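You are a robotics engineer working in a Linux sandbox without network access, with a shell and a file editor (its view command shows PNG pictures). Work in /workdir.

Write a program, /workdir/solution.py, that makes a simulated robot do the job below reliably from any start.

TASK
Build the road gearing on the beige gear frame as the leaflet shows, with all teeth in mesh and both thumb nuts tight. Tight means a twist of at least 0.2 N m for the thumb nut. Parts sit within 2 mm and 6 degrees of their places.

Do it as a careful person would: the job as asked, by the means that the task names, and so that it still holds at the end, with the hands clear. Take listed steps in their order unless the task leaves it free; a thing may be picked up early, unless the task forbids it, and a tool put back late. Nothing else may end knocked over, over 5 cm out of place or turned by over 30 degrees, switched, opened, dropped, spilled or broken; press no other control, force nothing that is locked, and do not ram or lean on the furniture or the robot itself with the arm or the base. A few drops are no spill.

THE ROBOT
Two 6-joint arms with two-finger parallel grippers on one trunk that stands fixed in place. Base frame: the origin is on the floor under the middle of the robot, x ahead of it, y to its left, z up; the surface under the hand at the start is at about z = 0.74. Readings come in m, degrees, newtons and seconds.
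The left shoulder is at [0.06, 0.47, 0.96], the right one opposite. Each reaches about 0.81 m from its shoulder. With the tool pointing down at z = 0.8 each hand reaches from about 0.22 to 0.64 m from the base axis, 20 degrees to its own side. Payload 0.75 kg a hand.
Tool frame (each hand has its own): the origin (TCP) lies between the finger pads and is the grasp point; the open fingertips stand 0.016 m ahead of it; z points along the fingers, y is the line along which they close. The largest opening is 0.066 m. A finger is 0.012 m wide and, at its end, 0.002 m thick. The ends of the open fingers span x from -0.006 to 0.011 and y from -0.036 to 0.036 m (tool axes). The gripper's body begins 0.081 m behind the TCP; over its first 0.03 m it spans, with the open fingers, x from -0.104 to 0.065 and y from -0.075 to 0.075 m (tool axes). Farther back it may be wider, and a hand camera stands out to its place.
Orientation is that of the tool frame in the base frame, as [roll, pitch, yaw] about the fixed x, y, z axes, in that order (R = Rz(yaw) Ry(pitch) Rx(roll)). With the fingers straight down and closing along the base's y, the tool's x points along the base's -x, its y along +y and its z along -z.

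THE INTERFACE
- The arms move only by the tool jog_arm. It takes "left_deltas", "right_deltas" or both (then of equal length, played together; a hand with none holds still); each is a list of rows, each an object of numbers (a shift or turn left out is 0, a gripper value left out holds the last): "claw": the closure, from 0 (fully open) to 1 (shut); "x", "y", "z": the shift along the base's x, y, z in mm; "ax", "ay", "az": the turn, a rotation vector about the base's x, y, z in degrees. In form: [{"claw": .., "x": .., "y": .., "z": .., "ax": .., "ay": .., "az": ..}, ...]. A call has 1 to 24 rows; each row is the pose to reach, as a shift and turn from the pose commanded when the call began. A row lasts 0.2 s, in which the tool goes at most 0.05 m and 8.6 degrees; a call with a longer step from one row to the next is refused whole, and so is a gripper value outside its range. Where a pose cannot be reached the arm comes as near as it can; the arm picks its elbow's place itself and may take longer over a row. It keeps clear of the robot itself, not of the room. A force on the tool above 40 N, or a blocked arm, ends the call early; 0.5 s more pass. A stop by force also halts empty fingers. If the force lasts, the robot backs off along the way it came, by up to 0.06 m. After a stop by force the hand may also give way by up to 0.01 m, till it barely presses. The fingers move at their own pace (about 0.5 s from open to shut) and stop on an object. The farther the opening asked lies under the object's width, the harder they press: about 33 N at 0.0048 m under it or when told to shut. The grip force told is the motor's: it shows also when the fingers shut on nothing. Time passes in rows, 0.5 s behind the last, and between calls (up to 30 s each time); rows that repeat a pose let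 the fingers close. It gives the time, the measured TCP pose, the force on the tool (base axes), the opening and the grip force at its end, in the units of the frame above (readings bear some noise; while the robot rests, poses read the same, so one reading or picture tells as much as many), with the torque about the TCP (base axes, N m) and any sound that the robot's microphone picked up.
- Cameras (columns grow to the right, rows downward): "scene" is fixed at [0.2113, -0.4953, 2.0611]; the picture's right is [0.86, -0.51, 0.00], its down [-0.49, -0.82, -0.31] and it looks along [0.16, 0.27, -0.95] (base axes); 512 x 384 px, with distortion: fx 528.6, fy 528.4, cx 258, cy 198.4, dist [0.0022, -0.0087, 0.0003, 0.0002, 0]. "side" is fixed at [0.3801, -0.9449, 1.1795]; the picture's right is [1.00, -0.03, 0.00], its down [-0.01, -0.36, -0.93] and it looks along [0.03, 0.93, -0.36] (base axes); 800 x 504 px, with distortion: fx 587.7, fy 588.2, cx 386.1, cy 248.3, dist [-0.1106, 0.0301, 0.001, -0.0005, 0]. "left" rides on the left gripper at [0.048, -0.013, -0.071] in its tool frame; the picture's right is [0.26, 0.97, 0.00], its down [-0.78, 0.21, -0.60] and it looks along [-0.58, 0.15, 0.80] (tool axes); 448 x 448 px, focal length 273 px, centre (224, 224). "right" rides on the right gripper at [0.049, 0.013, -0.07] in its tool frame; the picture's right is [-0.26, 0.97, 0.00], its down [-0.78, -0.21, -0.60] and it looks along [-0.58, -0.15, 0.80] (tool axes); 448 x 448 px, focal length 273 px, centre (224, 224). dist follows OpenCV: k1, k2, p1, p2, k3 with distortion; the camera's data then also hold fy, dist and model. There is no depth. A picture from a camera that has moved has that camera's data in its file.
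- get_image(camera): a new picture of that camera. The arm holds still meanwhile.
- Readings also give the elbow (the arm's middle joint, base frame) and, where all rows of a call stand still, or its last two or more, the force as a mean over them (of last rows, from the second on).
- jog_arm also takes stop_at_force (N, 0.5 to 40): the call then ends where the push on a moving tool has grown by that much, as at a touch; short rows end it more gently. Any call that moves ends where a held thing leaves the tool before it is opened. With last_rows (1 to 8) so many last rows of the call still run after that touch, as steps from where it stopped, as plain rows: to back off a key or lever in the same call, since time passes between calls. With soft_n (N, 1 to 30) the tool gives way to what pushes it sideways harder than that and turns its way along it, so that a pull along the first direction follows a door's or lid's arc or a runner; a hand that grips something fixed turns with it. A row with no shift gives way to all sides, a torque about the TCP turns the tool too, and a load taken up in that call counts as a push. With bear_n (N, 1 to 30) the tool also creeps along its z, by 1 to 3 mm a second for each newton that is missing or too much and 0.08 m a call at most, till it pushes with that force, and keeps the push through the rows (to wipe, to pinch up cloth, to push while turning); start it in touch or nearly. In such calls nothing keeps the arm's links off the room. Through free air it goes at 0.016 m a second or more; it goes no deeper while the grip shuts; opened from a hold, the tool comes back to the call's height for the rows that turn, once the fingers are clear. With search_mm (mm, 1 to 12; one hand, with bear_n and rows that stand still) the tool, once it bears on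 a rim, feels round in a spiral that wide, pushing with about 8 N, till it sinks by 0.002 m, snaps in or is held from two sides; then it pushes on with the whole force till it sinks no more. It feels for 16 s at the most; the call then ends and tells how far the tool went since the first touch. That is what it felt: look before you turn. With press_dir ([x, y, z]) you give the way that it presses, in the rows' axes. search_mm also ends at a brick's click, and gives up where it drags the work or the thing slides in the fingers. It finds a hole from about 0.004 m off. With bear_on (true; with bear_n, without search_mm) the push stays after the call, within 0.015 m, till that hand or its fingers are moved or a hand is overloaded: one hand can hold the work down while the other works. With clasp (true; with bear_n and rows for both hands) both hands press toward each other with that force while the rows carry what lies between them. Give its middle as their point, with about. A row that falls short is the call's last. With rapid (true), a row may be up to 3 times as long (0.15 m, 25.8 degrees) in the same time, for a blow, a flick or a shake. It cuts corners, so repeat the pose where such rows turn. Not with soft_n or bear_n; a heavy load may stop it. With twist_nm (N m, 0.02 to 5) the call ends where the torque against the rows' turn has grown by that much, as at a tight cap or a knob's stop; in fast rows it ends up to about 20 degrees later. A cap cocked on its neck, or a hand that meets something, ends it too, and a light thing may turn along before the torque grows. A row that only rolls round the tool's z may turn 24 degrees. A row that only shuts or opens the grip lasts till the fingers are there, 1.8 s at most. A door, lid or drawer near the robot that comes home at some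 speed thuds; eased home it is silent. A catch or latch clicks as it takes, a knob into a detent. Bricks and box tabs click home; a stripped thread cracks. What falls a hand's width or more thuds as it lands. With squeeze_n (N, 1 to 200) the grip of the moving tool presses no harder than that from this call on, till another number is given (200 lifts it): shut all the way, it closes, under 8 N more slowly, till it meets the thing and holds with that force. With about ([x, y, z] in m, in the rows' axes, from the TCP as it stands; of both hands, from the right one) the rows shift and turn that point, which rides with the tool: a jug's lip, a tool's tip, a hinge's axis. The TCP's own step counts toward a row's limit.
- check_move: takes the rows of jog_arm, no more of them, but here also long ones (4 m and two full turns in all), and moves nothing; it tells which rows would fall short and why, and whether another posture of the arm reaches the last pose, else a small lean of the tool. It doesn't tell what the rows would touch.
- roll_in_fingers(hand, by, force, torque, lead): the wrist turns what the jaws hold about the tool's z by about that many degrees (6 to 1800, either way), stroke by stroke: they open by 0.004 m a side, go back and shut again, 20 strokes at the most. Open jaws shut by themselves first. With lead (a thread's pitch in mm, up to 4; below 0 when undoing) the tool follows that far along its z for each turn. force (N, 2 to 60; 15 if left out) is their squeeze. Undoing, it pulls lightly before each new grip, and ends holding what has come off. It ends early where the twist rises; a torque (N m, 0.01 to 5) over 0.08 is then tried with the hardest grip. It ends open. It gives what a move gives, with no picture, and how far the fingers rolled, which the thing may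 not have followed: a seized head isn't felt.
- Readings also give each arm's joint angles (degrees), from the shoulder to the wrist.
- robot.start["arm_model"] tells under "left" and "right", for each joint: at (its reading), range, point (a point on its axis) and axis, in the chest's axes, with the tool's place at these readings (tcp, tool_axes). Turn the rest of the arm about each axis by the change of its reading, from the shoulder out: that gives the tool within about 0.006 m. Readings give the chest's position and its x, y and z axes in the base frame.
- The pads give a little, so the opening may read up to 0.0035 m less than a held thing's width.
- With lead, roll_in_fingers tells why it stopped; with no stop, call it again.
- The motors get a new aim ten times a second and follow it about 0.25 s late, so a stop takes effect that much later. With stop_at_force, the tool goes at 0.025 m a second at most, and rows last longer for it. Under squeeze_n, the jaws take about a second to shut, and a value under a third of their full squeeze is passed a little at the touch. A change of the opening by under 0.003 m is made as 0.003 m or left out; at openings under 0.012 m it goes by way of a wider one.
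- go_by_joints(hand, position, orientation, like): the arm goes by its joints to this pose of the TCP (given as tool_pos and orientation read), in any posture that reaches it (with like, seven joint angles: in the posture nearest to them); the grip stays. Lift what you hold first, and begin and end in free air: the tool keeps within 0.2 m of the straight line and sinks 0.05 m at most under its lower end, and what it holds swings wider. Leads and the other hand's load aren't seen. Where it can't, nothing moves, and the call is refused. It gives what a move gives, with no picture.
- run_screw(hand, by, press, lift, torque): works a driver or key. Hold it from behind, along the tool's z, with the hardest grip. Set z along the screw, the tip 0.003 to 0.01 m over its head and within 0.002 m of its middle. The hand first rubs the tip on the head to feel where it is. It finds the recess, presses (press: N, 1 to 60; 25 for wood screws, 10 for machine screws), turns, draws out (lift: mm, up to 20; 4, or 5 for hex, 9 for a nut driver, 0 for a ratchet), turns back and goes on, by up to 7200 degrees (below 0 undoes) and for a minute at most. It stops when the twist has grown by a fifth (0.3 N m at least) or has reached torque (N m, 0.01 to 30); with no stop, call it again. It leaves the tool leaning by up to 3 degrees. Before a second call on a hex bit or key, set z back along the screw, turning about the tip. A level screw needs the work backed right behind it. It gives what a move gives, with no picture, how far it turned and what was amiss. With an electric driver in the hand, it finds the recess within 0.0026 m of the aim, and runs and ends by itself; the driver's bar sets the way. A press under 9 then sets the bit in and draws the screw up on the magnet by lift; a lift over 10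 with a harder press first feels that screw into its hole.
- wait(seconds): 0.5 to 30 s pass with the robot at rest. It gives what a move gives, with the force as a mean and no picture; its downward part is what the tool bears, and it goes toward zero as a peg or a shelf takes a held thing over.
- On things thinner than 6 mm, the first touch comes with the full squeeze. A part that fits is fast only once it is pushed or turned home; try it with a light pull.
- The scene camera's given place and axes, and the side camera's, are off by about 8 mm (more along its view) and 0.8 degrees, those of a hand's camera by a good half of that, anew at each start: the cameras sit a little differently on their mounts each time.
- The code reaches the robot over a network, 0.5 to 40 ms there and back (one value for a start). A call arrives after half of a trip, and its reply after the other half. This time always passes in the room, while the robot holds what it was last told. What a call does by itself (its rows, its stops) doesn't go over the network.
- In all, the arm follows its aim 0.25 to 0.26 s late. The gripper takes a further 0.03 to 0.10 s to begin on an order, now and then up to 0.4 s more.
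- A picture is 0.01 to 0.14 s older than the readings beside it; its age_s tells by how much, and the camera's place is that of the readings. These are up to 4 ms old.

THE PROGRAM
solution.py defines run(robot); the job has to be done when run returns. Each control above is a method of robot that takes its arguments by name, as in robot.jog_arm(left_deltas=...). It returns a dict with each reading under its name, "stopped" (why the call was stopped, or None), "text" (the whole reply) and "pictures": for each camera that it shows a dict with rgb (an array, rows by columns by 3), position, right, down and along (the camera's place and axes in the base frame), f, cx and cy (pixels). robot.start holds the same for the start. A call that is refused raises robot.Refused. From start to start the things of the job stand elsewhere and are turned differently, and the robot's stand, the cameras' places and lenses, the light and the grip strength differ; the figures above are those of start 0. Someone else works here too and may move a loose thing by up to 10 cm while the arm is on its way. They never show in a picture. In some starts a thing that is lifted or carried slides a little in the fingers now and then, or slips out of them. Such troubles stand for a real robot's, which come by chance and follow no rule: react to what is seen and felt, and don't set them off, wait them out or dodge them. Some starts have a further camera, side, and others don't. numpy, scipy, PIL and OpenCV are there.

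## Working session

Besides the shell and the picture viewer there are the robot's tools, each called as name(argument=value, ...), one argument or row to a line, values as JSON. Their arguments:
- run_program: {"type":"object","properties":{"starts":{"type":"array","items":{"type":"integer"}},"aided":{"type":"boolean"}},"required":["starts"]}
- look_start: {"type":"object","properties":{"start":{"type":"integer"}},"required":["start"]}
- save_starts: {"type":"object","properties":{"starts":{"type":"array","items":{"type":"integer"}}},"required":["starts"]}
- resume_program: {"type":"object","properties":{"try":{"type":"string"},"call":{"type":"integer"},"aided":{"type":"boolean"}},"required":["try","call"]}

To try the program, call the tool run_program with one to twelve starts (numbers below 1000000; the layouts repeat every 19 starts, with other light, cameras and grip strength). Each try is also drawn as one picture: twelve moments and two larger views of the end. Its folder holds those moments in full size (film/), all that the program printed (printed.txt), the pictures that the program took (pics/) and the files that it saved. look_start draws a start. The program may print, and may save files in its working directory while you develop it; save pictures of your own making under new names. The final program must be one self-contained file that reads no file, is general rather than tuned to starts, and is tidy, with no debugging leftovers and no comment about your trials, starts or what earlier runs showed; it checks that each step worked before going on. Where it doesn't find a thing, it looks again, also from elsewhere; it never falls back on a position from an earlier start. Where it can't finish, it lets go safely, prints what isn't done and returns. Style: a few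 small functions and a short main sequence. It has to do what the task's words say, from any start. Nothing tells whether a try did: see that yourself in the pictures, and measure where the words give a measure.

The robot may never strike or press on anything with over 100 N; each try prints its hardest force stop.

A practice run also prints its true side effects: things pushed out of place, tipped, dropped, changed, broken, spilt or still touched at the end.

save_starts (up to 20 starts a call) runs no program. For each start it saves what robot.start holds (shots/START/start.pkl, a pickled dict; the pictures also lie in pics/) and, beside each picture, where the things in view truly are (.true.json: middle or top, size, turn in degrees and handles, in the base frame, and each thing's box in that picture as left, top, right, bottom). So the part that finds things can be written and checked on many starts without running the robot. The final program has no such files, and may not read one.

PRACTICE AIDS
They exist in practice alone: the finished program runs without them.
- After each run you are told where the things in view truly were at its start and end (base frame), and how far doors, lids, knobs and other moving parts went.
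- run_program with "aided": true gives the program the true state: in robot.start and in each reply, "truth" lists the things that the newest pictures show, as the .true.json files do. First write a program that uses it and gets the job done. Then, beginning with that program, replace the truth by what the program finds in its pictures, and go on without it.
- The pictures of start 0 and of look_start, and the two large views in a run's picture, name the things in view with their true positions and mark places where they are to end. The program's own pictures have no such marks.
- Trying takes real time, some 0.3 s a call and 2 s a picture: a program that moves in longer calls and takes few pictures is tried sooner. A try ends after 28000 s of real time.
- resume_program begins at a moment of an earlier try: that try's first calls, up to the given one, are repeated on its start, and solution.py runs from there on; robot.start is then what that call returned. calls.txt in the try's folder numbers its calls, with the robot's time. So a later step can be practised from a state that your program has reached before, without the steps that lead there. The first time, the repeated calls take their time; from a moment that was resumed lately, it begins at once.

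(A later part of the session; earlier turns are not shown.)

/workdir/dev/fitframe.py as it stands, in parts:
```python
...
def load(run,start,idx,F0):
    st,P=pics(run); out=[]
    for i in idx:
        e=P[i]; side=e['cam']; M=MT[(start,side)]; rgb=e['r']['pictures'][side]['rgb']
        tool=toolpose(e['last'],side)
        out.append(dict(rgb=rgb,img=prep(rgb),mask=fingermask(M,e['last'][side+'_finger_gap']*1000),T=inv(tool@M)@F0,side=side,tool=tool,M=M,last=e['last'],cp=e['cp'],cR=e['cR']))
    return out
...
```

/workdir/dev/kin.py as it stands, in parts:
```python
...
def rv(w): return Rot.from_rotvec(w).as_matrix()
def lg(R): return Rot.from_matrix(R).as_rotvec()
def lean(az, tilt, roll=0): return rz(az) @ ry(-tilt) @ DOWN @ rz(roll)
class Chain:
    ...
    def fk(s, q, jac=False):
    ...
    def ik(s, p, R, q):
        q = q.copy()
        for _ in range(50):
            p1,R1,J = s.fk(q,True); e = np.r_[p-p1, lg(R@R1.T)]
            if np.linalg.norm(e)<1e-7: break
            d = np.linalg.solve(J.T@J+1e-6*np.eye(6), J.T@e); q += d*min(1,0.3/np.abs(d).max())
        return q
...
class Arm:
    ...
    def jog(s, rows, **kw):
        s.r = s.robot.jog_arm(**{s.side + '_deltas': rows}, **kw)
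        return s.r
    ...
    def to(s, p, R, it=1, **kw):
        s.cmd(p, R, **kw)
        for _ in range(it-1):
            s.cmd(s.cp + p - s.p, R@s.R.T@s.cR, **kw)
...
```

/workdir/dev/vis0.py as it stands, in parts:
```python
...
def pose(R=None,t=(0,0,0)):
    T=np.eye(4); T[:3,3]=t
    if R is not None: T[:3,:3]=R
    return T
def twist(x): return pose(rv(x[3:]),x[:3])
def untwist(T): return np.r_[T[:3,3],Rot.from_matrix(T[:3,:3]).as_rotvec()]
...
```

```bash
cd /workdir; cat > dev/kerr.py <<'EOF'
import sys,json; sys.path.insert(0,'dev')
from fitall import *
from kin import Chain, lg
from scipy.optimize import least_squares
np.set_printoptions(linewidth=200,suppress=True)
G,items=pickle.load(open('dev/all3.pkl','rb'))
st=pickle.load(open('shots/4/start.pkl','rb'))
for side in ('right','left'):
    ch=Chain(st,side); its=[it for it in items if it['side']==side]
    for it in its:
        q=np.radians(np.array(it['last'][side+'_joint angles'])[[0,1,3,4,5,6]])
        p,R=ch.fk(q); t=it['tool']; e0=np.r_[t[:3,3]-p*1000]
        q=ch.ik(t[:3,3]/1000,t[:3,:3],q); it['q']=q
        tt=inv(it['T'])@inv(it['M']); q2=ch.ik(tt[:3,3]/1000,tt[:3,:3],q); qc=ch.ik(it['cp'],it['cR'],q)
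        print(side,np.degrees(q).round(0),'fk',e0.round(1),'d',(tt[:3,3]-t[:3,3]).round(1),np.degrees(lg(tt[:3,:3]@t[:3,:3].T)).round(1),'dq',np.degrees(q2-q).round(2),'lag',np.degrees(qc-q).round(1))
EOF
python3 dev/kerr.py
```

```text
right [48. 56. 27.  0. 98. 48.] fk [-0.4  0.2 -0.1] d [-3.6  5.6 -0.3] [ 2.  -1.7 -1.3] dq [ 0.63 -4.11  8.01  0.01 -6.57  1.95] lag [ 0.3  0.5 -1.5 -0.2  0.8  0.4]
right [42. 41. 62.  0. 77. 22.] fk [-0.4 -0.1 -0.3] d [-2.   6.2  0.1] [ 1.8 -1.9 -1.3] dq [ 0.64 -1.44  2.64 -0.01 -3.8   1.94] lag [-0.2 -1.  -1.3 -0.8  0.2 -0.2]
right [44. 32. 83.  1. 50. -2.] fk [-0.1 -0.6 -0.2] d [-2.2  6.9  2.4] [ 2.  -1.6 -1.2] dq [ 0.78 -0.94  1.69 -0.28 -3.33  2.15] lag [ 0.6 -1.  -0.3 -1.5 -0.2  1.4]
right [46. 28. 94. -1. 27.  1.] fk [-0.2  0.5  0.5] d [-3.2  6.5  5. ] [ 2.4 -1.3 -0.9] dq [ 0.81 -0.87  1.48 -0.76 -3.22  2.56] lag [ 0.6 -0.9 -0.4 -2.8 -0.2  2.8]
right [ 56.  35.  87. -30.  37.  57.] fk [ 0.2 -0.  -0. ] d [-7.6  9.2  2.7] [ 2.9 -0.3  0. ] dq [ 0.9  -0.7   1.26 -0.7  -2.69  2.79] lag [ 0.6  1.1 -1.8 -1.   1.   1.4]
right [ 51.  38.  82.   9.  31. -16.] fk [0.5 0.1 0.6] d [-3.5  6.6  4.7] [ 2.2 -1.2 -1.4] dq [ 0.96 -0.83  1.5  -0.86 -3.39  2.77] lag [ 0.5  0.3 -0.8 -3.2 -1.   3.2]
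right [ 46.  32.  88. -19.  48.  57.] fk [-0.4  0.1 -0.2] d [-4.   8.2  1.8] [ 2.4 -1.3 -0.5] dq [ 0.83 -0.84  1.5  -0.52 -2.86  2.6 ] lag [-0.2 -0.6 -1.9 -0.2  1.1  0.6]
right [ 34.  34.  82.  15.  50. -44.] fk [-0.  -0.1  0.3] d [-0.1  4.7  1.6] [ 1.4 -1.8 -1.7] dq [ 0.62 -1.02  2.    0.16 -3.72  1.47] lag [ 0.8  0.2 -0.7 -1.6 -1.5  1.4]
right [52. 45. 61. -9. 68. 55.] fk [-0.1 -0.1 -0.2] d [-3.7  8.   1.3] [ 2.3 -1.5 -0.9] dq [ 0.8  -1.15  2.13 -0.25 -3.47  2.34] lag [ 0.4  0.8 -1.8 -0.1  0.7  0.6]
right [ 41.   7. 119.   1.  53.  -1.] fk [0.3 0.1 0.2] d [-1.6  6.7  0.5] [ 1.7 -1.9 -1.3] dq [ 1.05 -0.9   1.18 -0.06 -2.79  2.32] lag [ 1.3  0.7  0.5 -1.5 -1.5  2. ]
right [ 40.   5. 133.   1.  42. -23.] fk [-0.1  0.2  0.2] d [-1.7  6.4  0.2] [ 1.7 -2.1 -1.2] dq [ 1.29 -0.93  1.34 -0.23 -3.08  2.66] lag [ 0.8  0.9  0.6 -2.5 -1.7  3.1]
right [ 41.  -3. 153.   9.   5.  -9.] fk [0.6 0.  0.3] d [-2.1  5.3  3.4] [ 2.4 -1.8 -1.1] dq [ 1.61 -0.75  1.47 -5.67 -3.76  8.31] lag [  1.6   2.3  -0.2 -36.   -1.4  36.8]
right [ 42.  -3. 154.  -5.   3.   8.] fk [-0.  -0.2 -0.2] d [-3.4  6.5  4.2] [ 2.8 -1.2 -0.7] dq [  1.3   -0.95   1.33 -66.62  -3.11  68.96] lag [ 28.3  14.3  -0.5 -84.2  27.6 145.1]
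right [43. 29. 88. -0. 65. -1.] fk [ 0.2  0.4 -0.3] d [-2.1  7.1  0. ] [ 1.8 -1.9 -1.2] dq [ 0.81 -0.97  1.65  0.01 -3.24  2.03] lag [ 12.1   0.1   7.5 -23.7  -5.3  57.5]
right [ 42.  24. 104.  -0.  52. -22.] fk [0.1 0.2 0.1] d [-2.1  7.   0.4] [ 1.7 -2.  -1.2] dq [ 0.96 -0.91  1.52 -0.12 -3.24  2.26] lag [ 13.7  -1.   11.4 -32.3 -12.5  71.2]
right [ 43.  13. 128.  -4.  14.   4.] fk [ 0.1 -0.1 -0. ] d [-3.5  7.1  4. ] [ 2.4 -1.4 -0.9] dq [ 1.22 -0.77  1.3  -2.6  -3.15  4.8 ] lag [ 17.6   7.1   1.8 -70.8  15.6 117.9]
right [ 52.  16. 131. -68.  16.  93.] fk [ 0.2 -0.4 -0.4] d [-12.8   8.9  -0.2] [2.6 1.2 0.2] dq [ 1.45 -0.54  1.09 -2.53 -2.02  5.12] lag [15.2 11.9 -6.8  1.2 25.6 46.7]
right [34. 25. 93. -1. 63. -1.] fk [ 0.3 -0.1  0.3] d [-0.7  5.5 -0. ] [ 1.5 -2.2 -1.2] dq [ 0.65 -1.09  1.84 -0.04 -3.36  1.88] lag [ 12.2  -0.2   8.3 -24.4  -5.2  59. ]
right [ 32.  21. 109.  -1.  51. -22.] fk [ 0.5 -0.4 -0.4] d [-0.9  5.5 -0.3] [ 1.4 -2.3 -1.3] dq [ 0.8  -0.99  1.78 -0.19 -3.47  2.22] lag [ 13.9  -0.8  11.9 -33.4 -12.5  72.8]
right [ 34.  11. 132.  -3.  13.   3.] fk [ 0.  -0.3 -0.2] d [-2.   6.1  4. ] [ 2.2 -1.8 -1.1] dq [ 1.04 -0.87  1.48 -2.29 -3.34  4.55] lag [ 18.4   7.5   2.6 -75.4  16.3 123.9]
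right [ 43.  14. 134. -73.  15.  97.] fk [-0.1 -0.4 -0.3] d [-11.1  10.8   0.6] [ 1.8  1.9 -0.5] dq [ 1.69 -0.52 -0.15  7.75 -0.64 -4.63] lag [15.8 12.2 -5.7  2.7 25.2 46.6]
right [59. 31. 82. -0. 67. -1.] fk [ 0.2 -0.1 -0.1] d [-4.7  8.9  0.2] [ 2.2 -1.4 -1.3] dq [ 1.04 -0.67  1.13 -0.08 -3.01  2.36] lag [ 11.9   0.9   5.5 -23.   -4.6  55.8]
right [ 58.  27.  99.  -0.  55. -22.] fk [-0.5  0.1  0.2] d [-4.   8.6 -0.4] [ 2.2 -1.5 -1.2] dq [ 1.1  -0.59  1.15 -0.14 -3.24  2.41] lag [ 13.2  -0.5  10.3 -30.3 -12.5  68.1]
right [ 59.  16. 124.  -6.  16.   5.] fk [-0.2  0.1  0.3] d [-6.   9.   3.8] [ 2.7 -0.7 -0.9] dq [ 1.52 -0.44  0.83 -3.02 -2.96  5.5 ] lag [ 16.8   7.6  -0.2 -64.2  14.8 110.2]
right [ 67.  18. 127. -62.  16.  86.] fk [ 0.2 -0.3 -0.2] d [-14.7   8.6   0.1] [2.4 1.6 0.3] dq [ 1.67 -0.21  0.58 -2.16 -1.86  4.82] lag [14.4 12.3 -8.8 -2.2 26.1 48. ]
right [32. 29. 76. 20. 79. -5.] fk [-0.   0.2  0. ] d [-0.   4.3 -1.1] [ 0.8 -1.8 -2. ] dq [ 0.5  -1.23  2.16  0.12 -3.55  1.39] lag [ 10.9  -3.    7.7 -20.1  -9.4  47.8]
left [ 49.  61.  14.   0. 105.  48.] fk [ 0.   0.1 -0.5] d [2.6 7.5 2.6] [-1.5  3.7  0.1] dq [-1.98  1.12 -2.62  3.95  2.86 -0.68] lag [ 2.5  2.5  0.  -0.2 -2.5  4.7]
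left [45. 46. 51. -0. 82. 25.] fk [ 0.1 -0.  -0. ] d [1.7 5.3 2.5] [-1.7  3.7  1.4] dq [-1.87  0.59 -1.5   3.79  2.37 -0.89] lag [  2.8  19.1 -34.4  -0.7  14.7   5.2]
left [47. 36. 76. -0. 53.  1.] fk [-0.2  0.1 -0.4] d [2.6 6.8 1.4] [-1.5  3.4  2.1] dq [-1.89  0.06 -0.56  4.12  1.83 -1.3 ] lag [  3.3  13.5 -22.7  -2.2   8.4   6.6]
left [48. 32. 87. -3. 30.  5.] fk [ 0.2 -0.  -0.2] d [5.5 9.5 0.1] [-1.3  3.3  2.6] dq [-1.94 -0.13 -0.27  5.01  1.62 -2.07] lag [  3.1  11.1 -18.3  -3.9   6.5   8.3]
left [ 59.  39.  78. -29.  42.  57.] fk [0.1 0.2 0.3] d [ 5.8 11.7 -1.5] [-0.8  3.3  2.9] dq [-1.94 -0.4   0.04  4.58  1.03 -1.68] lag [  1.5  13.9 -24.3   3.2   9.6  -1.1]
left [ 54.  42.  73.   5.  36. -10.] fk [ 0.2  0.2 -0.4] d [5.8 8.1 1.8] [-1.2  3.5  2.2] dq [-1.81 -0.25 -0.14  4.51  1.71 -1.48] lag [  2.7  14.5 -25.6  -4.6   9.8   8.7]
left [ 49.  35.  80. -19.  53.  60.] fk [-0.1 -0.   0.3] d [ 2.1  8.9 -1.8] [-1.2  3.1  2.7] dq [-1.81  0.03 -0.41  3.87  1.33 -1.15] lag [  2.5  12.9 -21.7   0.8   8.9   2.3]
left [ 38.  38.  73.  13.  52. -40.] fk [ 0.2  0.3 -0.1] d [3.6 5.  2.7] [-2.2  3.4  1.8] dq [-1.87  0.51 -1.19  4.13  2.36 -1.06] lag [  3.9  11.5 -19.2  -3.9   5.4   9.5]
left [55. 54. 44. -9. 76. 56.] fk [0.5 0.3 0.5] d [2.3 7.1 1. ] [-1.2  3.7  1.6] dq [-1.82 -0.02 -0.51  3.84  1.63 -0.91] lag [  1.8  18.7 -34.4   0.4  15.4   2.4]
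left [ 30.  14. 109.   0.  56.  -1.] fk [ 0.1  0.1 -0. ] d [-0.4  2.6  1.6] [-2.   2.8  2.8] dq [-1.94  0.43 -0.92  3.63  2.08 -1.05] lag [ 0.8  1.  -1.1 -1.3 -0.5  1.5]
left [ 31.  11. 124.   0.  45.  21.] fk [ 0.   0.1 -0.1] d [-0.9  3.2  1.7] [-1.6  2.7  3.3] dq [-2.09  0.21 -0.69  3.73  2.1  -1.31] lag [ 0.6  0.5 -0.5 -1.  -0.2  1.3]
left [ 29.   3. 145.   2.   7.  -2.] fk [ 0.1  0.  -0.2] d [ 1.8  7.5 -0.9] [-1.6  2.2  3.7] dq [-2.39  0.09 -0.4  10.38  1.73 -8.04] lag [  1.2   1.4  -0.  -15.   -1.4  15.7]
left [  16.    7.  148.   92.   16. -121.] fk [-0.2  0.  -0.2] d [7.2 3.6 2.6] [-2.5  1.   3.5] dq [-2.08  0.28 -0.67  0.01  1.74  2.55] lag [ 1.1  1.6  0.2  8.  -1.5 -7.1]
left [52. 34. 77.  0. 70.  0.] fk [ 0.5  0.1 -0.2] d [0.5 5.4 3. ] [-1.2  3.6  2.2] dq [-1.87 -0.08 -0.38  3.75  1.81 -0.91] lag [ 0.6  0.6 -1.2 -1.1  0.   0.9]
left [53. 29. 95.  0. 57. 21.] fk [ 0.  -0.1  0.3] d [0.4 5.5 2.8] [-0.9  3.3  2.9] dq [-1.93 -0.24 -0.12  3.79  1.69 -1.08] lag [ 0.4 -0.7 -0.7 -0.7  0.2  0.8]
left [ 52.  19. 120.   1.  16.  -1.] fk [ 0.  -0.3  0.3] d [4.5 9.1 0.9] [-0.8  3.   3.4] dq [-2.19 -0.42  0.02  6.66  1.78 -4.06] lag [ 0.2 -0.5 -0.2 -4.6 -0.4  4.9]
left [ 43.  21. 123.  56.  17. -80.] fk [ 0.2  0.3 -0.4] d [5.6 5.3 4.2] [-1.7  2.6  3.1] dq [-2.04 -0.41 -0.07  2.31  2.2   0.36] lag [ 1.   0.8  0.2  0.1 -2.1  0.3]
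left [52. 68. 13.  2. 97. -3.] fk [-0.1 -0.2 -0.4] d [2.1 6.6 3.7] [-1.3  3.7  0.4] dq [-1.8  -7.6  14.79  3.72 -5.82 -1.44] lag [ 1.5  0.7 -0.  -3.1  4.8  5.6]
left [54. 59. 37. -0. 84. 20.] fk [ 0.3  0.6 -0.3] d [2.3 5.9 3.3] [-1.3  3.8  1.2] dq [-1.83  0.27 -1.08  3.84  2.08 -0.89] lag [  0.7  17.7 -34.4  -0.   23.1   5.3]
left [52. 38. 83. -0. 33. -0.] fk [ 0.2 -0.3  0.5] d [5.3 8.5 0.7] [-1.4  3.3  2.6] dq [-1.93 -0.26  0.08  4.99  1.23 -2.04] lag [  1.9  18.  -37.6  -4.1  25.6   8.6]
left [ 47.  38.  88.  27.  29. -47.] fk [ 0.4  0.3 -0.1] d [5.9 6.1 3.4] [-1.6  3.1  2.5] dq [-1.79 -0.16 -0.18  4.23  1.87 -1.26] lag [  2.9  13.4 -29.8 -19.   17.9  24.6]
```

```bash
cd /workdir; cat > dev/kerr2.py <<'EOF'
import sys,json; sys.path.insert(0,'dev')
from fitall import *
from kin import Chain, lg
from scipy.optimize import least_squares
np.set_printoptions(linewidth=200,suppress=True)
G,items=pickle.load(open('dev/all3.pkl','rb'))
st=pickle.load(open('shots/4/start.pkl','rb'))
def axes(ch,q):
    R=np.eye(3);t=np.zeros(3);A=[];P=[]
    for i in range(6):
        A.append(R@ch.ax[i]);P.append(R@ch.pt[i]+t)
        Ri=rv(ch.ax[i]*(q[i]-ch.q0[i]));t=t+R@(ch.pt[i]-Ri@ch.pt[i]);R=R@Ri
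    return np.array(A),np.array(P),R@ch.p0+t,R@ch.R0
def grav(ch,q):
    A,P,p,R=axes(ch,q)
    ms=[(0.8,(P[1]+2*P[2])/3,1),(0.32,(P[2]+P[3])/2,2),(0.41,(P[3]+P[4])/2,3),(0.115,(P[4]+P[5])/2,4),(0.6,p+R@[-0.005,0,-0.11],5)]
    return np.array([sum(m*A[i]@np.cross(c-P[i],[0,0,-9.81]) for m,c,l in ms if l>=i) for i in range(6)])
for side in ('right','left'):
    ch=Chain(st,side); its=[it for it in items if it['side']==side and np.linalg.eigvalsh(it['H'])[0]>0.5]
    for it in its:
        q=np.radians(np.array(it['last'][side+'_joint angles'])[[0,1,3,4,5,6]]); t=it['tool']; it['q']=ch.ik(t[:3,3]/1000,t[:3,:3],q); it['tau']=grav(ch,it['q'])
    for name,mask in (('off',[1,0,0,0]),('off+mount',[1,0,1,0]),('off+sag',[1,1,0,0]),('off+sag+mount',[1,1,1,0]),('all',[1,1,1,1])):
        def err(v):
            v=v.reshape(4,6)*np.array(mask)[:,None]; out=[]
            for it in its:
                p,R=ch.fk(it['q']+np.radians(v[0]+v[1]*it['tau']))
                C=pose(None,[0,0,900])@twist(v[3]*[1,1,1,.01,.01,.01])@pose(None,[0,0,-900])@pose(R,p*1000)@it['M']@twist(v[2]*[1,1,1,.01,.01,.01])
                out.append(untwist(inv(it['M']@it['T']@C@inv(it['M']))))
            return np.array(out)*[1,1,1,57.3,57.3,57.3]
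        s=least_squares(lambda v:np.r_[(err(v)/[.4,.4,.4,.15,.15,.15]).ravel(),v/5],np.zeros(24),loss='soft_l1')
        e=err(s.x); print(side,name,len(its),'rms',e.std(0).round(2)); print('   ',s.x.round(2))
        if name=='off+sag+mount': print(e.round(1)[:40].T)
EOF
python3 dev/kerr2.py
```

```text
right off 26 rms [1.25 2.   0.57 0.37 0.21 0.12]
    [ 0.84 -0.73  1.22 -0.14 -2.99  2.15  0.    0.    0.    0.    0.    0.    0.    0.    0.    0.    0.    0.    0.    0.    0.    0.    0.    0.  ]
right off+mount 26 rms [1.03 2.03 0.62 0.28 0.23 0.11]
    [ 0.7  -0.49  0.84  0.02 -2.65  1.68  0.    0.   -0.    0.    0.    0.    1.14 -1.29 -1.16 -0.61 -0.33  0.25  0.    0.    0.    0.    0.    0.  ]
right off+sag 26 rms [0.98 1.8  0.6  0.41 0.21 0.11]
    [ 0.83 -0.78  0.59 -0.16 -3.03  2.15  0.   -0.01  0.27  0.46 -0.36 -1.52  0.    0.    0.    0.    0.    0.    0.    0.    0.    0.    0.    0.  ]
right off+sag+mount 26 rms [1.03 1.78 0.52 0.31 0.24 0.08]
    [ 0.67 -0.84  0.74 -0.06 -2.65  1.77  0.    0.01  0.15  1.64 -0.29 -0.79  1.51 -1.14 -0.2  -0.66 -0.17  0.19  0.    0.    0.    0.    0.    0.  ]
[[ 2.4  1.2 -0.1 -0.5 -0.1 -0.9  0.1  0.3  0.5 -0.7 -1.1  0.4  0.3  0.  -0.8 -0.   0.9  0.7  0.6  0.5 -0.2 -1.8 -2.9 -1.9 -0.2  0.4]
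 [-5.  -2.3 -1.  -1.1 -0.7 -0.  -1.9 -1.4 -1.8  0.8  1.2  2.2  1.4 -0.1  0.4  0.8  1.1 -1.6 -0.5 -0.2  1.4  1.6  0.9  2.7  3.4 -1.6]
 [ 0.8  0.2 -0.1 -0.5 -0.3 -0.1 -0.2  0.2 -0.2 -0.8 -0.1  0.  -0.7  0.1  0.2 -0.   0.   0.1  0.8 -0.3 -0.6  0.   1.   1.2  1.1 -0.1]
 [-0.6 -0.3  0.   0.1  0.1  0.2  0.1  0.1 -0.3 -0.1  0.1 -0.3 -0.4 -0.2  0.   0.1  0.2 -0.1  0.1  0.   1.1 -0.1  0.1  0.1  0.2 -0.5]
 [ 0.  -0.  -0.   0.   0.  -0.  -0.  -0.2 -0.1  0.1  0.1 -0.2  0.1  0.   0.   0.1 -0.  -0.   0.   0.   1.2 -0.  -0.   0.1 -0.1 -0.2]
 [ 0.1  0.1 -0.  -0.1 -0.1 -0.  -0.  -0.   0.1  0.   0.  -0.  -0.1  0.   0.  -0.1 -0.1 -0.   0.1  0.1  0.2  0.1  0.  -0.1 -0.1 -0.1]]
right all 26 rms [0.34 0.44 0.3  0.23 0.25 0.07]
    [ 1.2   0.13 -0.04 -0.18 -2.39  1.12  0.    0.03 -0.15 -0.05 -0.28  0.56  0.29  0.67 -0.2   0.15 -0.33  0.33 -0.6   0.53  0.33  0.35 -0.   -2.  ]
left off 20 rms [1.06 0.74 0.75 0.29 0.2  0.09]
    [-1.76 -0.15 -0.2   3.71  1.55 -0.82  0.    0.    0.    0.    0.    0.    0.    0.    0.    0.    0.    0.    0.    0.    0.    0.    0.    0.  ]
left off+mount 20 rms [0.73 0.5  0.83 0.21 0.19 0.09]
    [-1.56 -0.13  0.07  3.39  1.21 -0.55  0.    0.   -0.    0.   -0.    0.    1.    2.47 -0.17  0.56 -0.5  -0.57  0.    0.    0.    0.    0.    0.  ]
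left off+sag 20 rms [0.89 0.74 0.81 0.29 0.18 0.09]
    [-1.77 -0.04  0.24  3.72  1.57 -0.84  0.   -0.01 -0.16  0.05  0.22  0.11  0.    0.    0.    0.    0.    0.    0.    0.    0.    0.    0.    0.  ]
left off+sag+mount 20 rms [0.68 0.54 0.76 0.19 0.16 0.09]
    [-1.55  0.67 -0.32  3.41  1.26 -0.58 -0.   -0.07  0.08 -0.71 -0.68 -0.17  1.05  3.42 -1.41  0.37 -0.49 -0.55  0.    0.    0.    0.    0.    0.  ]
[[-0.6 -0.6  0.1 -0.2 -0.8  0.2 -0.4 -0.2 -0.8 -0.7 -0.6  0.3  1.3  1.1  0.9  0.7  1.3  0.3  0.3 -0.1]
 [ 0.5 -0.1  0.1 -0.1 -0.2 -0.9  0.4 -0.8  0.7  0.3 -0.4  0.9  0.5  0.7  0.  -0.2  0.  -0.1 -0.4 -1.2]
 [ 0.4  0.2  0.   0.1  0.1 -0.4  1.1  0.1  0.1 -0.   1.4  2.  -0.7 -0.7 -1.  -1.4 -0.3 -0.2  0.1  0.1]
 [-0.2 -0.2  0.1  0.2  0.2  0.1  0.2 -0.1 -0.2 -0.2  0.4 -0.2 -0.1 -0.1  0.3 -0.  -0.  -0.   0.3  0.1]
 [ 0.3  0.2  0.   0.   0.2 -0.  -0.1  0.2  0.   0.1 -0.2  0.1 -0.1 -0.  -0.1 -0.2 -0.   0.1 -0.2 -0.2]
 [-0.   0.1  0.1 -0.1 -0.2 -0.1  0.1 -0.   0.1  0.1 -0.1 -0.   0.   0.  -0.1 -0.   0.   0.1 -0.1  0. ]]
left all 20 rms [0.27 0.38 0.32 0.11 0.09 0.07]
    [-1.59 -0.58  0.44  3.24  1.22  0.   -0.    0.02 -0.08 -0.57 -0.15  0.01 -0.32  0.29 -0.24  0.14 -0.02  0.17  0.82  3.81  3.6  -0.4   1.01 -0.88]
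```

```bash
cd /workdir; cat dev/kin.py > solution.py; cat >> solution.py <<'EOF'
def run(robot):
    np.set_printoptions(linewidth=200,suppress=True)
    R = Arm(robot, 'right'); L = Arm(robot, 'left')
    L.to([0.3, 0.40, 1.05], lean(-20,0))
    p=np.array([0.52,-0.06,0.92]); Rm=lean(42,30)
    R.to(p+[0,0,0.02],Rm)
    R.r=robot.go_by_joints(hand='right',position=p.tolist(),orientation=Rot.from_matrix(Rm).as_euler('xyz',degrees=True).tolist())
    print(R.r['text']); R.cp,R.cR=p,Rm
    q0=R.ch.ik(p,Rm,R.q); print(np.degrees(q0))
    def qq(): return np.degrees(R.ch.ik(R.p,R.R,R.q)-q0)
    def play(Q,**kw):
        rows=[]
        for d in Q:
            pp,RR=R.ch.fk(q0+np.radians(d))
            rows.append(dict(zip(('x','y','z','ax','ay','az'), map(float,np.r_[(pp-R.cp)*1000,np.degrees(lg(RR@R.cR.T))]))))
        R.jog(rows,**kw); R.cp,R.cR=pp,RR
    print('start',qq().round(2))
    s=np.array([1,1,-1,1,1,1.])
    out=[]
    for d in list(np.arange(0.2,2.01,0.1))+list(np.arange(1.6,-2.01,-0.2)):
        play([s*d]); print('ramp %.1f'%d,(qq()*s).round(2))
    for rep in range(4):
        play([-3*s,-3*s,-2*s,-1*s,0*s]); print('from below',(qq()*s).round(2))
        R.r=robot.wait(seconds=2); print('   wait',(qq()*s).round(2))
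        play([3*s,3*s,2*s,1*s,0*s]); print('from above',(qq()*s).round(2))
    for rep in range(3):
        play([-3*s,-3*s,0*s]); print('fast below',(qq()*s).round(2))
        play([3*s,3*s,0*s]); print('fast above',(qq()*s).round(2))
    amp=np.array([.7,1.3,1.3,.7,.7,.8])
    for rep in range(4):
        play([(-1)**(k//2+rep)*amp*s*1.3*(1-k/20) for k in range(21)]); print('dither2',(qq()*s).round(2))
    for rep in range(4):
        play([(-1)**(k+rep)*amp*s*2.5*(1-k/12) for k in range(13)]); print('dither1',(qq()*s).round(2))
EOF
```

```text
(no output)
```

run_program(
  starts=[4],
)

```text
start 4: the program crashed; ended at 81 s after 64 calls; force stops 0; side effects: none; picture: runs/005_start4/film.png
truly, at the start (base frame, m): crank pinion middle [0.425, -0.017, 0.759], turned 91.0 degrees; idler gear middle [0.347, 0.102, 0.759], turned 176.0 degrees; double gear middle [0.365, 0.298, 0.759], turned -175.0 degrees; shaft spacer middle [0.372, -0.178, 0.747], turned 156.0 degrees; final wheel middle [0.289, -0.264, 0.752], turned 80.0 degrees; bridge bar middle [0.292, -0.088, 0.762], turned -90.0 degrees; thumb nut middle [0.543, 0.241, 0.747], turned -71.0 degrees; thumb nut middle [0.401, -0.243, 0.747], turned 180.0 degrees; bar rest middle [0.292, -0.088, 0.749], turned -90.0 degrees
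truly, at the end (base frame, m): crank pinion middle [0.425, -0.017, 0.759], turned 91.0 degrees; idler gear middle [0.347, 0.102, 0.759], turned 176.0 degrees; double gear middle [0.365, 0.298, 0.759], turned -175.0 degrees; shaft spacer middle [0.372, -0.178, 0.747], turned 156.0 degrees; final wheel middle [0.289, -0.264, 0.752], turned 80.0 degrees; bridge bar middle [0.292, -0.088, 0.762], turned -90.0 degrees; thumb nut middle [0.543, 0.241, 0.747], turned -71.0 degrees; thumb nut middle [0.401, -0.243, 0.747], turned 180.0 degrees; leaflet middle [0.73, 0.069, 0.873], turned -93.0 degrees; bar rest middle [0.292, -0.088, 0.749], turned -90.0 degrees; valve spindle middle [0.527, 0.528, 0.765], turned -90.0 degrees; spindle rest middle [0.526, 0.525, 0.753], turned -90.0 degrees
amp -0.2 [-0.02  1.66 -1.03  0.08 -0.49  0.01]
ramp -0.4 [-0.22  1.63 -0.97 -0.23 -0.4  -0.13]
ramp -0.6 [-0.33  1.46 -1.09 -0.59 -0.57 -0.33]
ramp -0.8 [-0.62  1.33 -1.25 -0.47 -0.79 -0.75]
ramp -1.0 [-0.68  1.07 -1.43 -0.78 -1.03 -0.85]
ramp -1.2 [-0.8   1.01 -1.4  -1.27 -0.94 -0.78]
ramp -1.4 [-1.19  0.76 -1.67 -1.21 -1.28 -1.24]
ramp -1.6 [-1.47  0.49 -2.03 -1.31 -1.49 -1.58]
ramp -1.8 [-1.7   0.39 -2.12 -1.35 -1.69 -1.84]
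ramp -2.0 [-1.74  0.04 -2.44 -2.1  -2.   -1.75]
from below [-0.03  0.55 -1.45 -0.22 -0.2  -0.32]
   wait [-0.02  0.6  -1.37 -0.08 -0.27 -0.23]
from above [ 0.13  2.07 -0.26 -0.01  0.38  0.38]
from below [-0.15  0.54 -1.4  -0.28 -0.24 -0.38]
   wait [-0.14  0.61 -1.27 -0.21 -0.18 -0.33]
from above [ 0.02  2.09 -0.33  0.28 -0.02  0.35]
from below [-0.26  0.3  -1.83 -0.21 -0.43 -0.52]
   wait [-0.21  0.35 -1.68 -0.31 -0.33 -0.33]
from above [ 0.39  2.05 -0.27 -0.24  0.38  0.86]
from below [-0.09  0.2  -2.11 -0.38 -0.81  0.  ]
   wait [-0.08  0.32 -1.96 -0.31 -0.78  0.05]
from above [ 0.07  1.96 -0.28  0.3   0.36  0.12]
fast below [ 0.07  0.17 -1.54 -0.36 -0.11 -0.22]
fast above [-0.2   2.28  0.13  0.15  0.45  0.43]
fast below [-0.17  0.45 -1.46 -0.12 -0.41 -0.52]
fast above [-0.38  1.31 -1.8   0.42 -0.61  0.07]
fast below [-0.05 -0.25 -3.23 -0.35 -1.38 -0.42]
fast above [-0.15  2.18 -0.75  0.18 -0.32  0.18]
dither2 [-0.06  1.23 -0.87 -0.19  0.21 -0.01]
dither2 [-0.03  1.16 -0.94 -0.13 -0.4   0.06]
dither2 [-0.05  1.19 -0.77  0.37 -0.26 -0.22]
dither2 [-0.04  1.42 -1.05  0.09 -0.06 -0.02]
Traceback (most recent call last):
  File "solution.py", line 103, in run
    play([(-1)**(k+rep)*amp*s*2.5*(1-k/12) for k in range(13)]); print('dither1',(qq()*s).round(2))
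    ~~~~^^^^^^^^^^^^^^^^^^^^^^^^^^^^^^^^^^^^^^^^^^^^^^^^^^^^^^^
  File "solution.py", line 86, in play
    R.jog(rows,**kw); R.cp,R.cR=pp,RR
    ~~~~~^^^^^^^^^^^
  File "solution.py", line 45, in jog
    s.r = s.robot.jog_arm(**{s.side + '_deltas': rows}, **kw)
          ~~~~~~~~~~~~~~~^^^^^^^^^^^^^^^^^^^^^^^^^^^^^^^^^^^^
Refused: row 2 steps farther than a row can; nothing moved
```

```bash
cd /workdir; cat runs/005_start4/printed.txt | grep -v ^left
```

```text
clock: 5.3
right_tool_pos: [0.5209, -0.0634, 0.9136]
right_orientation: [-179.8, 29.0, -138.1]
right_contact_force: [1.2, 0.1, 0.5]
right_torque: [-0.06, 0.07, 0.03]
right_finger_gap: 0.0661
right_gripper_force: 0.1
right_joint angles: [41.4, 36.9, 0.0, 67.8, 0.1, 46.4, -0.6]
right_elbow: [0.2309, -0.3189, 1.164]
chest position: [-0.0, 0.0001, 0.96]
chest axes: [[1.0, 0.0, 0.0], [0.0, 1.0, 0.0], [0.0, 0.0, 1.0]]
[41.64734044 36.29548686 67.88404895  0.24460943 45.86745862 -0.52305925]
start [-0.25  0.58 -0.1  -0.19  0.52 -0.  ]
ramp 0.2 [ 0.02  0.55 -0.35 -0.02  0.2   0.03]
ramp 0.3 [ 0.07  1.   -0.2   0.37  0.5   0.15]
ramp 0.4 [ 0.04  1.02 -0.18  0.53  0.5   0.02]
ramp 0.5 [ 0.19  0.96 -0.35  0.5   0.39  0.08]
ramp 0.6 [ 0.32  1.15 -0.33  0.48  0.62  0.3 ]
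ramp 0.7 [ 0.52  1.18 -0.28  0.36  0.64  0.56]
ramp 0.8 [ 0.55  1.24 -0.28  0.69  0.57  0.62]
ramp 0.9 [ 0.69  1.4  -0.3   0.75  0.79  0.72]
ramp 1.0 [ 0.86  1.48 -0.31  0.71  0.78  0.98]
ramp 1.1 [ 0.87  1.56 -0.14  1.07  1.07  1.02]
ramp 1.2 [ 1.01  1.58 -0.12  1.05  1.07  1.07]
ramp 1.3 [ 1.17  1.62 -0.17  1.09  0.97  1.18]
ramp 1.4 [1.19 1.88 0.12 1.44 1.19 1.23]
ramp 1.5 [1.32 1.96 0.14 1.42 1.23 1.27]
ramp 1.6 [1.37 2.04 0.1  1.53 1.11 1.25]
ramp 1.7 [1.39 2.06 0.12 1.81 1.1  1.25]
ramp 1.8 [1.47 2.4  0.65 1.89 1.78 1.29]
ramp 1.9 [1.56 2.37 0.6  1.78 1.86 1.54]
ramp 2.0 [1.79 2.48 0.61 1.65 1.84 1.84]
ramp 1.6 [1.79 2.52 0.66 1.57 1.77 1.79]
ramp 1.4 [1.63 2.54 0.7  1.53 1.7  1.68]
ramp 1.2 [1.59 2.56 0.7  1.04 1.2  1.69]
ramp 1.0 [1.3  2.52 0.43 1.01 0.77 1.34]
ramp 0.8 [1.14 2.48 0.38 1.04 0.77 1.1 ]
ramp 0.6 [1.08 2.5  0.   0.58 0.39 1.09]
ramp 0.4 [0.96 2.51 0.09 0.16 0.58 1.  ]
ramp 0.2 [ 0.42  2.11 -0.45  0.14  0.14  0.45]
ramp 0.0 [ 0.25  1.85 -0.83  0.11 -0.18  0.32]
ramp -0.2 [-0.02  1.66 -1.03  0.08 -0.49  0.01]
ramp -0.4 [-0.22  1.63 -0.97 -0.23 -0.4  -0.13]
ramp -0.6 [-0.33  1.46 -1.09 -0.59 -0.57 -0.33]
ramp -0.8 [-0.62  1.33 -1.25 -0.47 -0.79 -0.75]
ramp -1.0 [-0.68  1.07 -1.43 -0.78 -1.03 -0.85]
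ramp -1.2 [-0.8   1.01 -1.4  -1.27 -0.94 -0.78]
ramp -1.4 [-1.19  0.76 -1.67 -1.21 -1.28 -1.24]
ramp -1.6 [-1.47  0.49 -2.03 -1.31 -1.49 -1.58]
ramp -1.8 [-1.7   0.39 -2.12 -1.35 -1.69 -1.84]
ramp -2.0 [-1.74  0.04 -2.44 -2.1  -2.   -1.75]
from below [-0.03  0.55 -1.45 -0.22 -0.2  -0.32]
   wait [-0.02  0.6  -1.37 -0.08 -0.27 -0.23]
from above [ 0.13  2.07 -0.26 -0.01  0.38  0.38]
from below [-0.15  0.54 -1.4  -0.28 -0.24 -0.38]
   wait [-0.14  0.61 -1.27 -0.21 -0.18 -0.33]
from above [ 0.02  2.09 -0.33  0.28 -0.02  0.35]
from below [-0.26  0.3  -1.83 -0.21 -0.43 -0.52]
   wait [-0.21  0.35 -1.68 -0.31 -0.33 -0.33]
from above [ 0.39  2.05 -0.27 -0.24  0.38  0.86]
from below [-0.09  0.2  -2.11 -0.38 -0.81  0.  ]
   wait [-0.08  0.32 -1.96 -0.31 -0.78  0.05]
from above [ 0.07  1.96 -0.28  0.3   0.36  0.12]
fast below [ 0.07  0.17 -1.54 -0.36 -0.11 -0.22]
fast above [-0.2   2.28  0.13  0.15  0.45  0.43]
fast below [-0.17  0.45 -1.46 -0.12 -0.41 -0.52]
fast above [-0.38  1.31 -1.8   0.42 -0.61  0.07]
fast below [-0.05 -0.25 -3.23 -0.35 -1.38 -0.42]
fast above [-0.15  2.18 -0.75  0.18 -0.32  0.18]
dither2 [-0.06  1.23 -0.87 -0.19  0.21 -0.01]
dither2 [-0.03  1.16 -0.94 -0.13 -0.4   0.06]
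dither2 [-0.05  1.19 -0.77  0.37 -0.26 -0.22]
dither2 [-0.04  1.42 -1.05  0.09 -0.06 -0.02]
Traceback (most recent call last):
  File "solution.py", line 103, in run
    play([(-1)**(k+rep)*amp*s*2.5*(1-k/12) for k in range(13)]); print('dither1',(qq()*s).round(2))
    ~~~~^^^^^^^^^^^^^^^^^^^^^^^^^^^^^^^^^^^^^^^^^^^^^^^^^^^^^^^
  File "solution.py", line 86, in play
    R.jog(rows,**kw); R.cp,R.cR=pp,RR
    ~~~~~^^^^^^^^^^^
  File "solution.py", line 45, in jog
    s.r = s.robot.jog_arm(**{s.side + '_deltas': rows}, **kw)
          ~~~~~~~~~~~~~~~^^^^^^^^^^^^^^^^^^^^^^^^^^^^^^^^^^^^
Refused: row 2 steps farther than a row can; nothing moved
```

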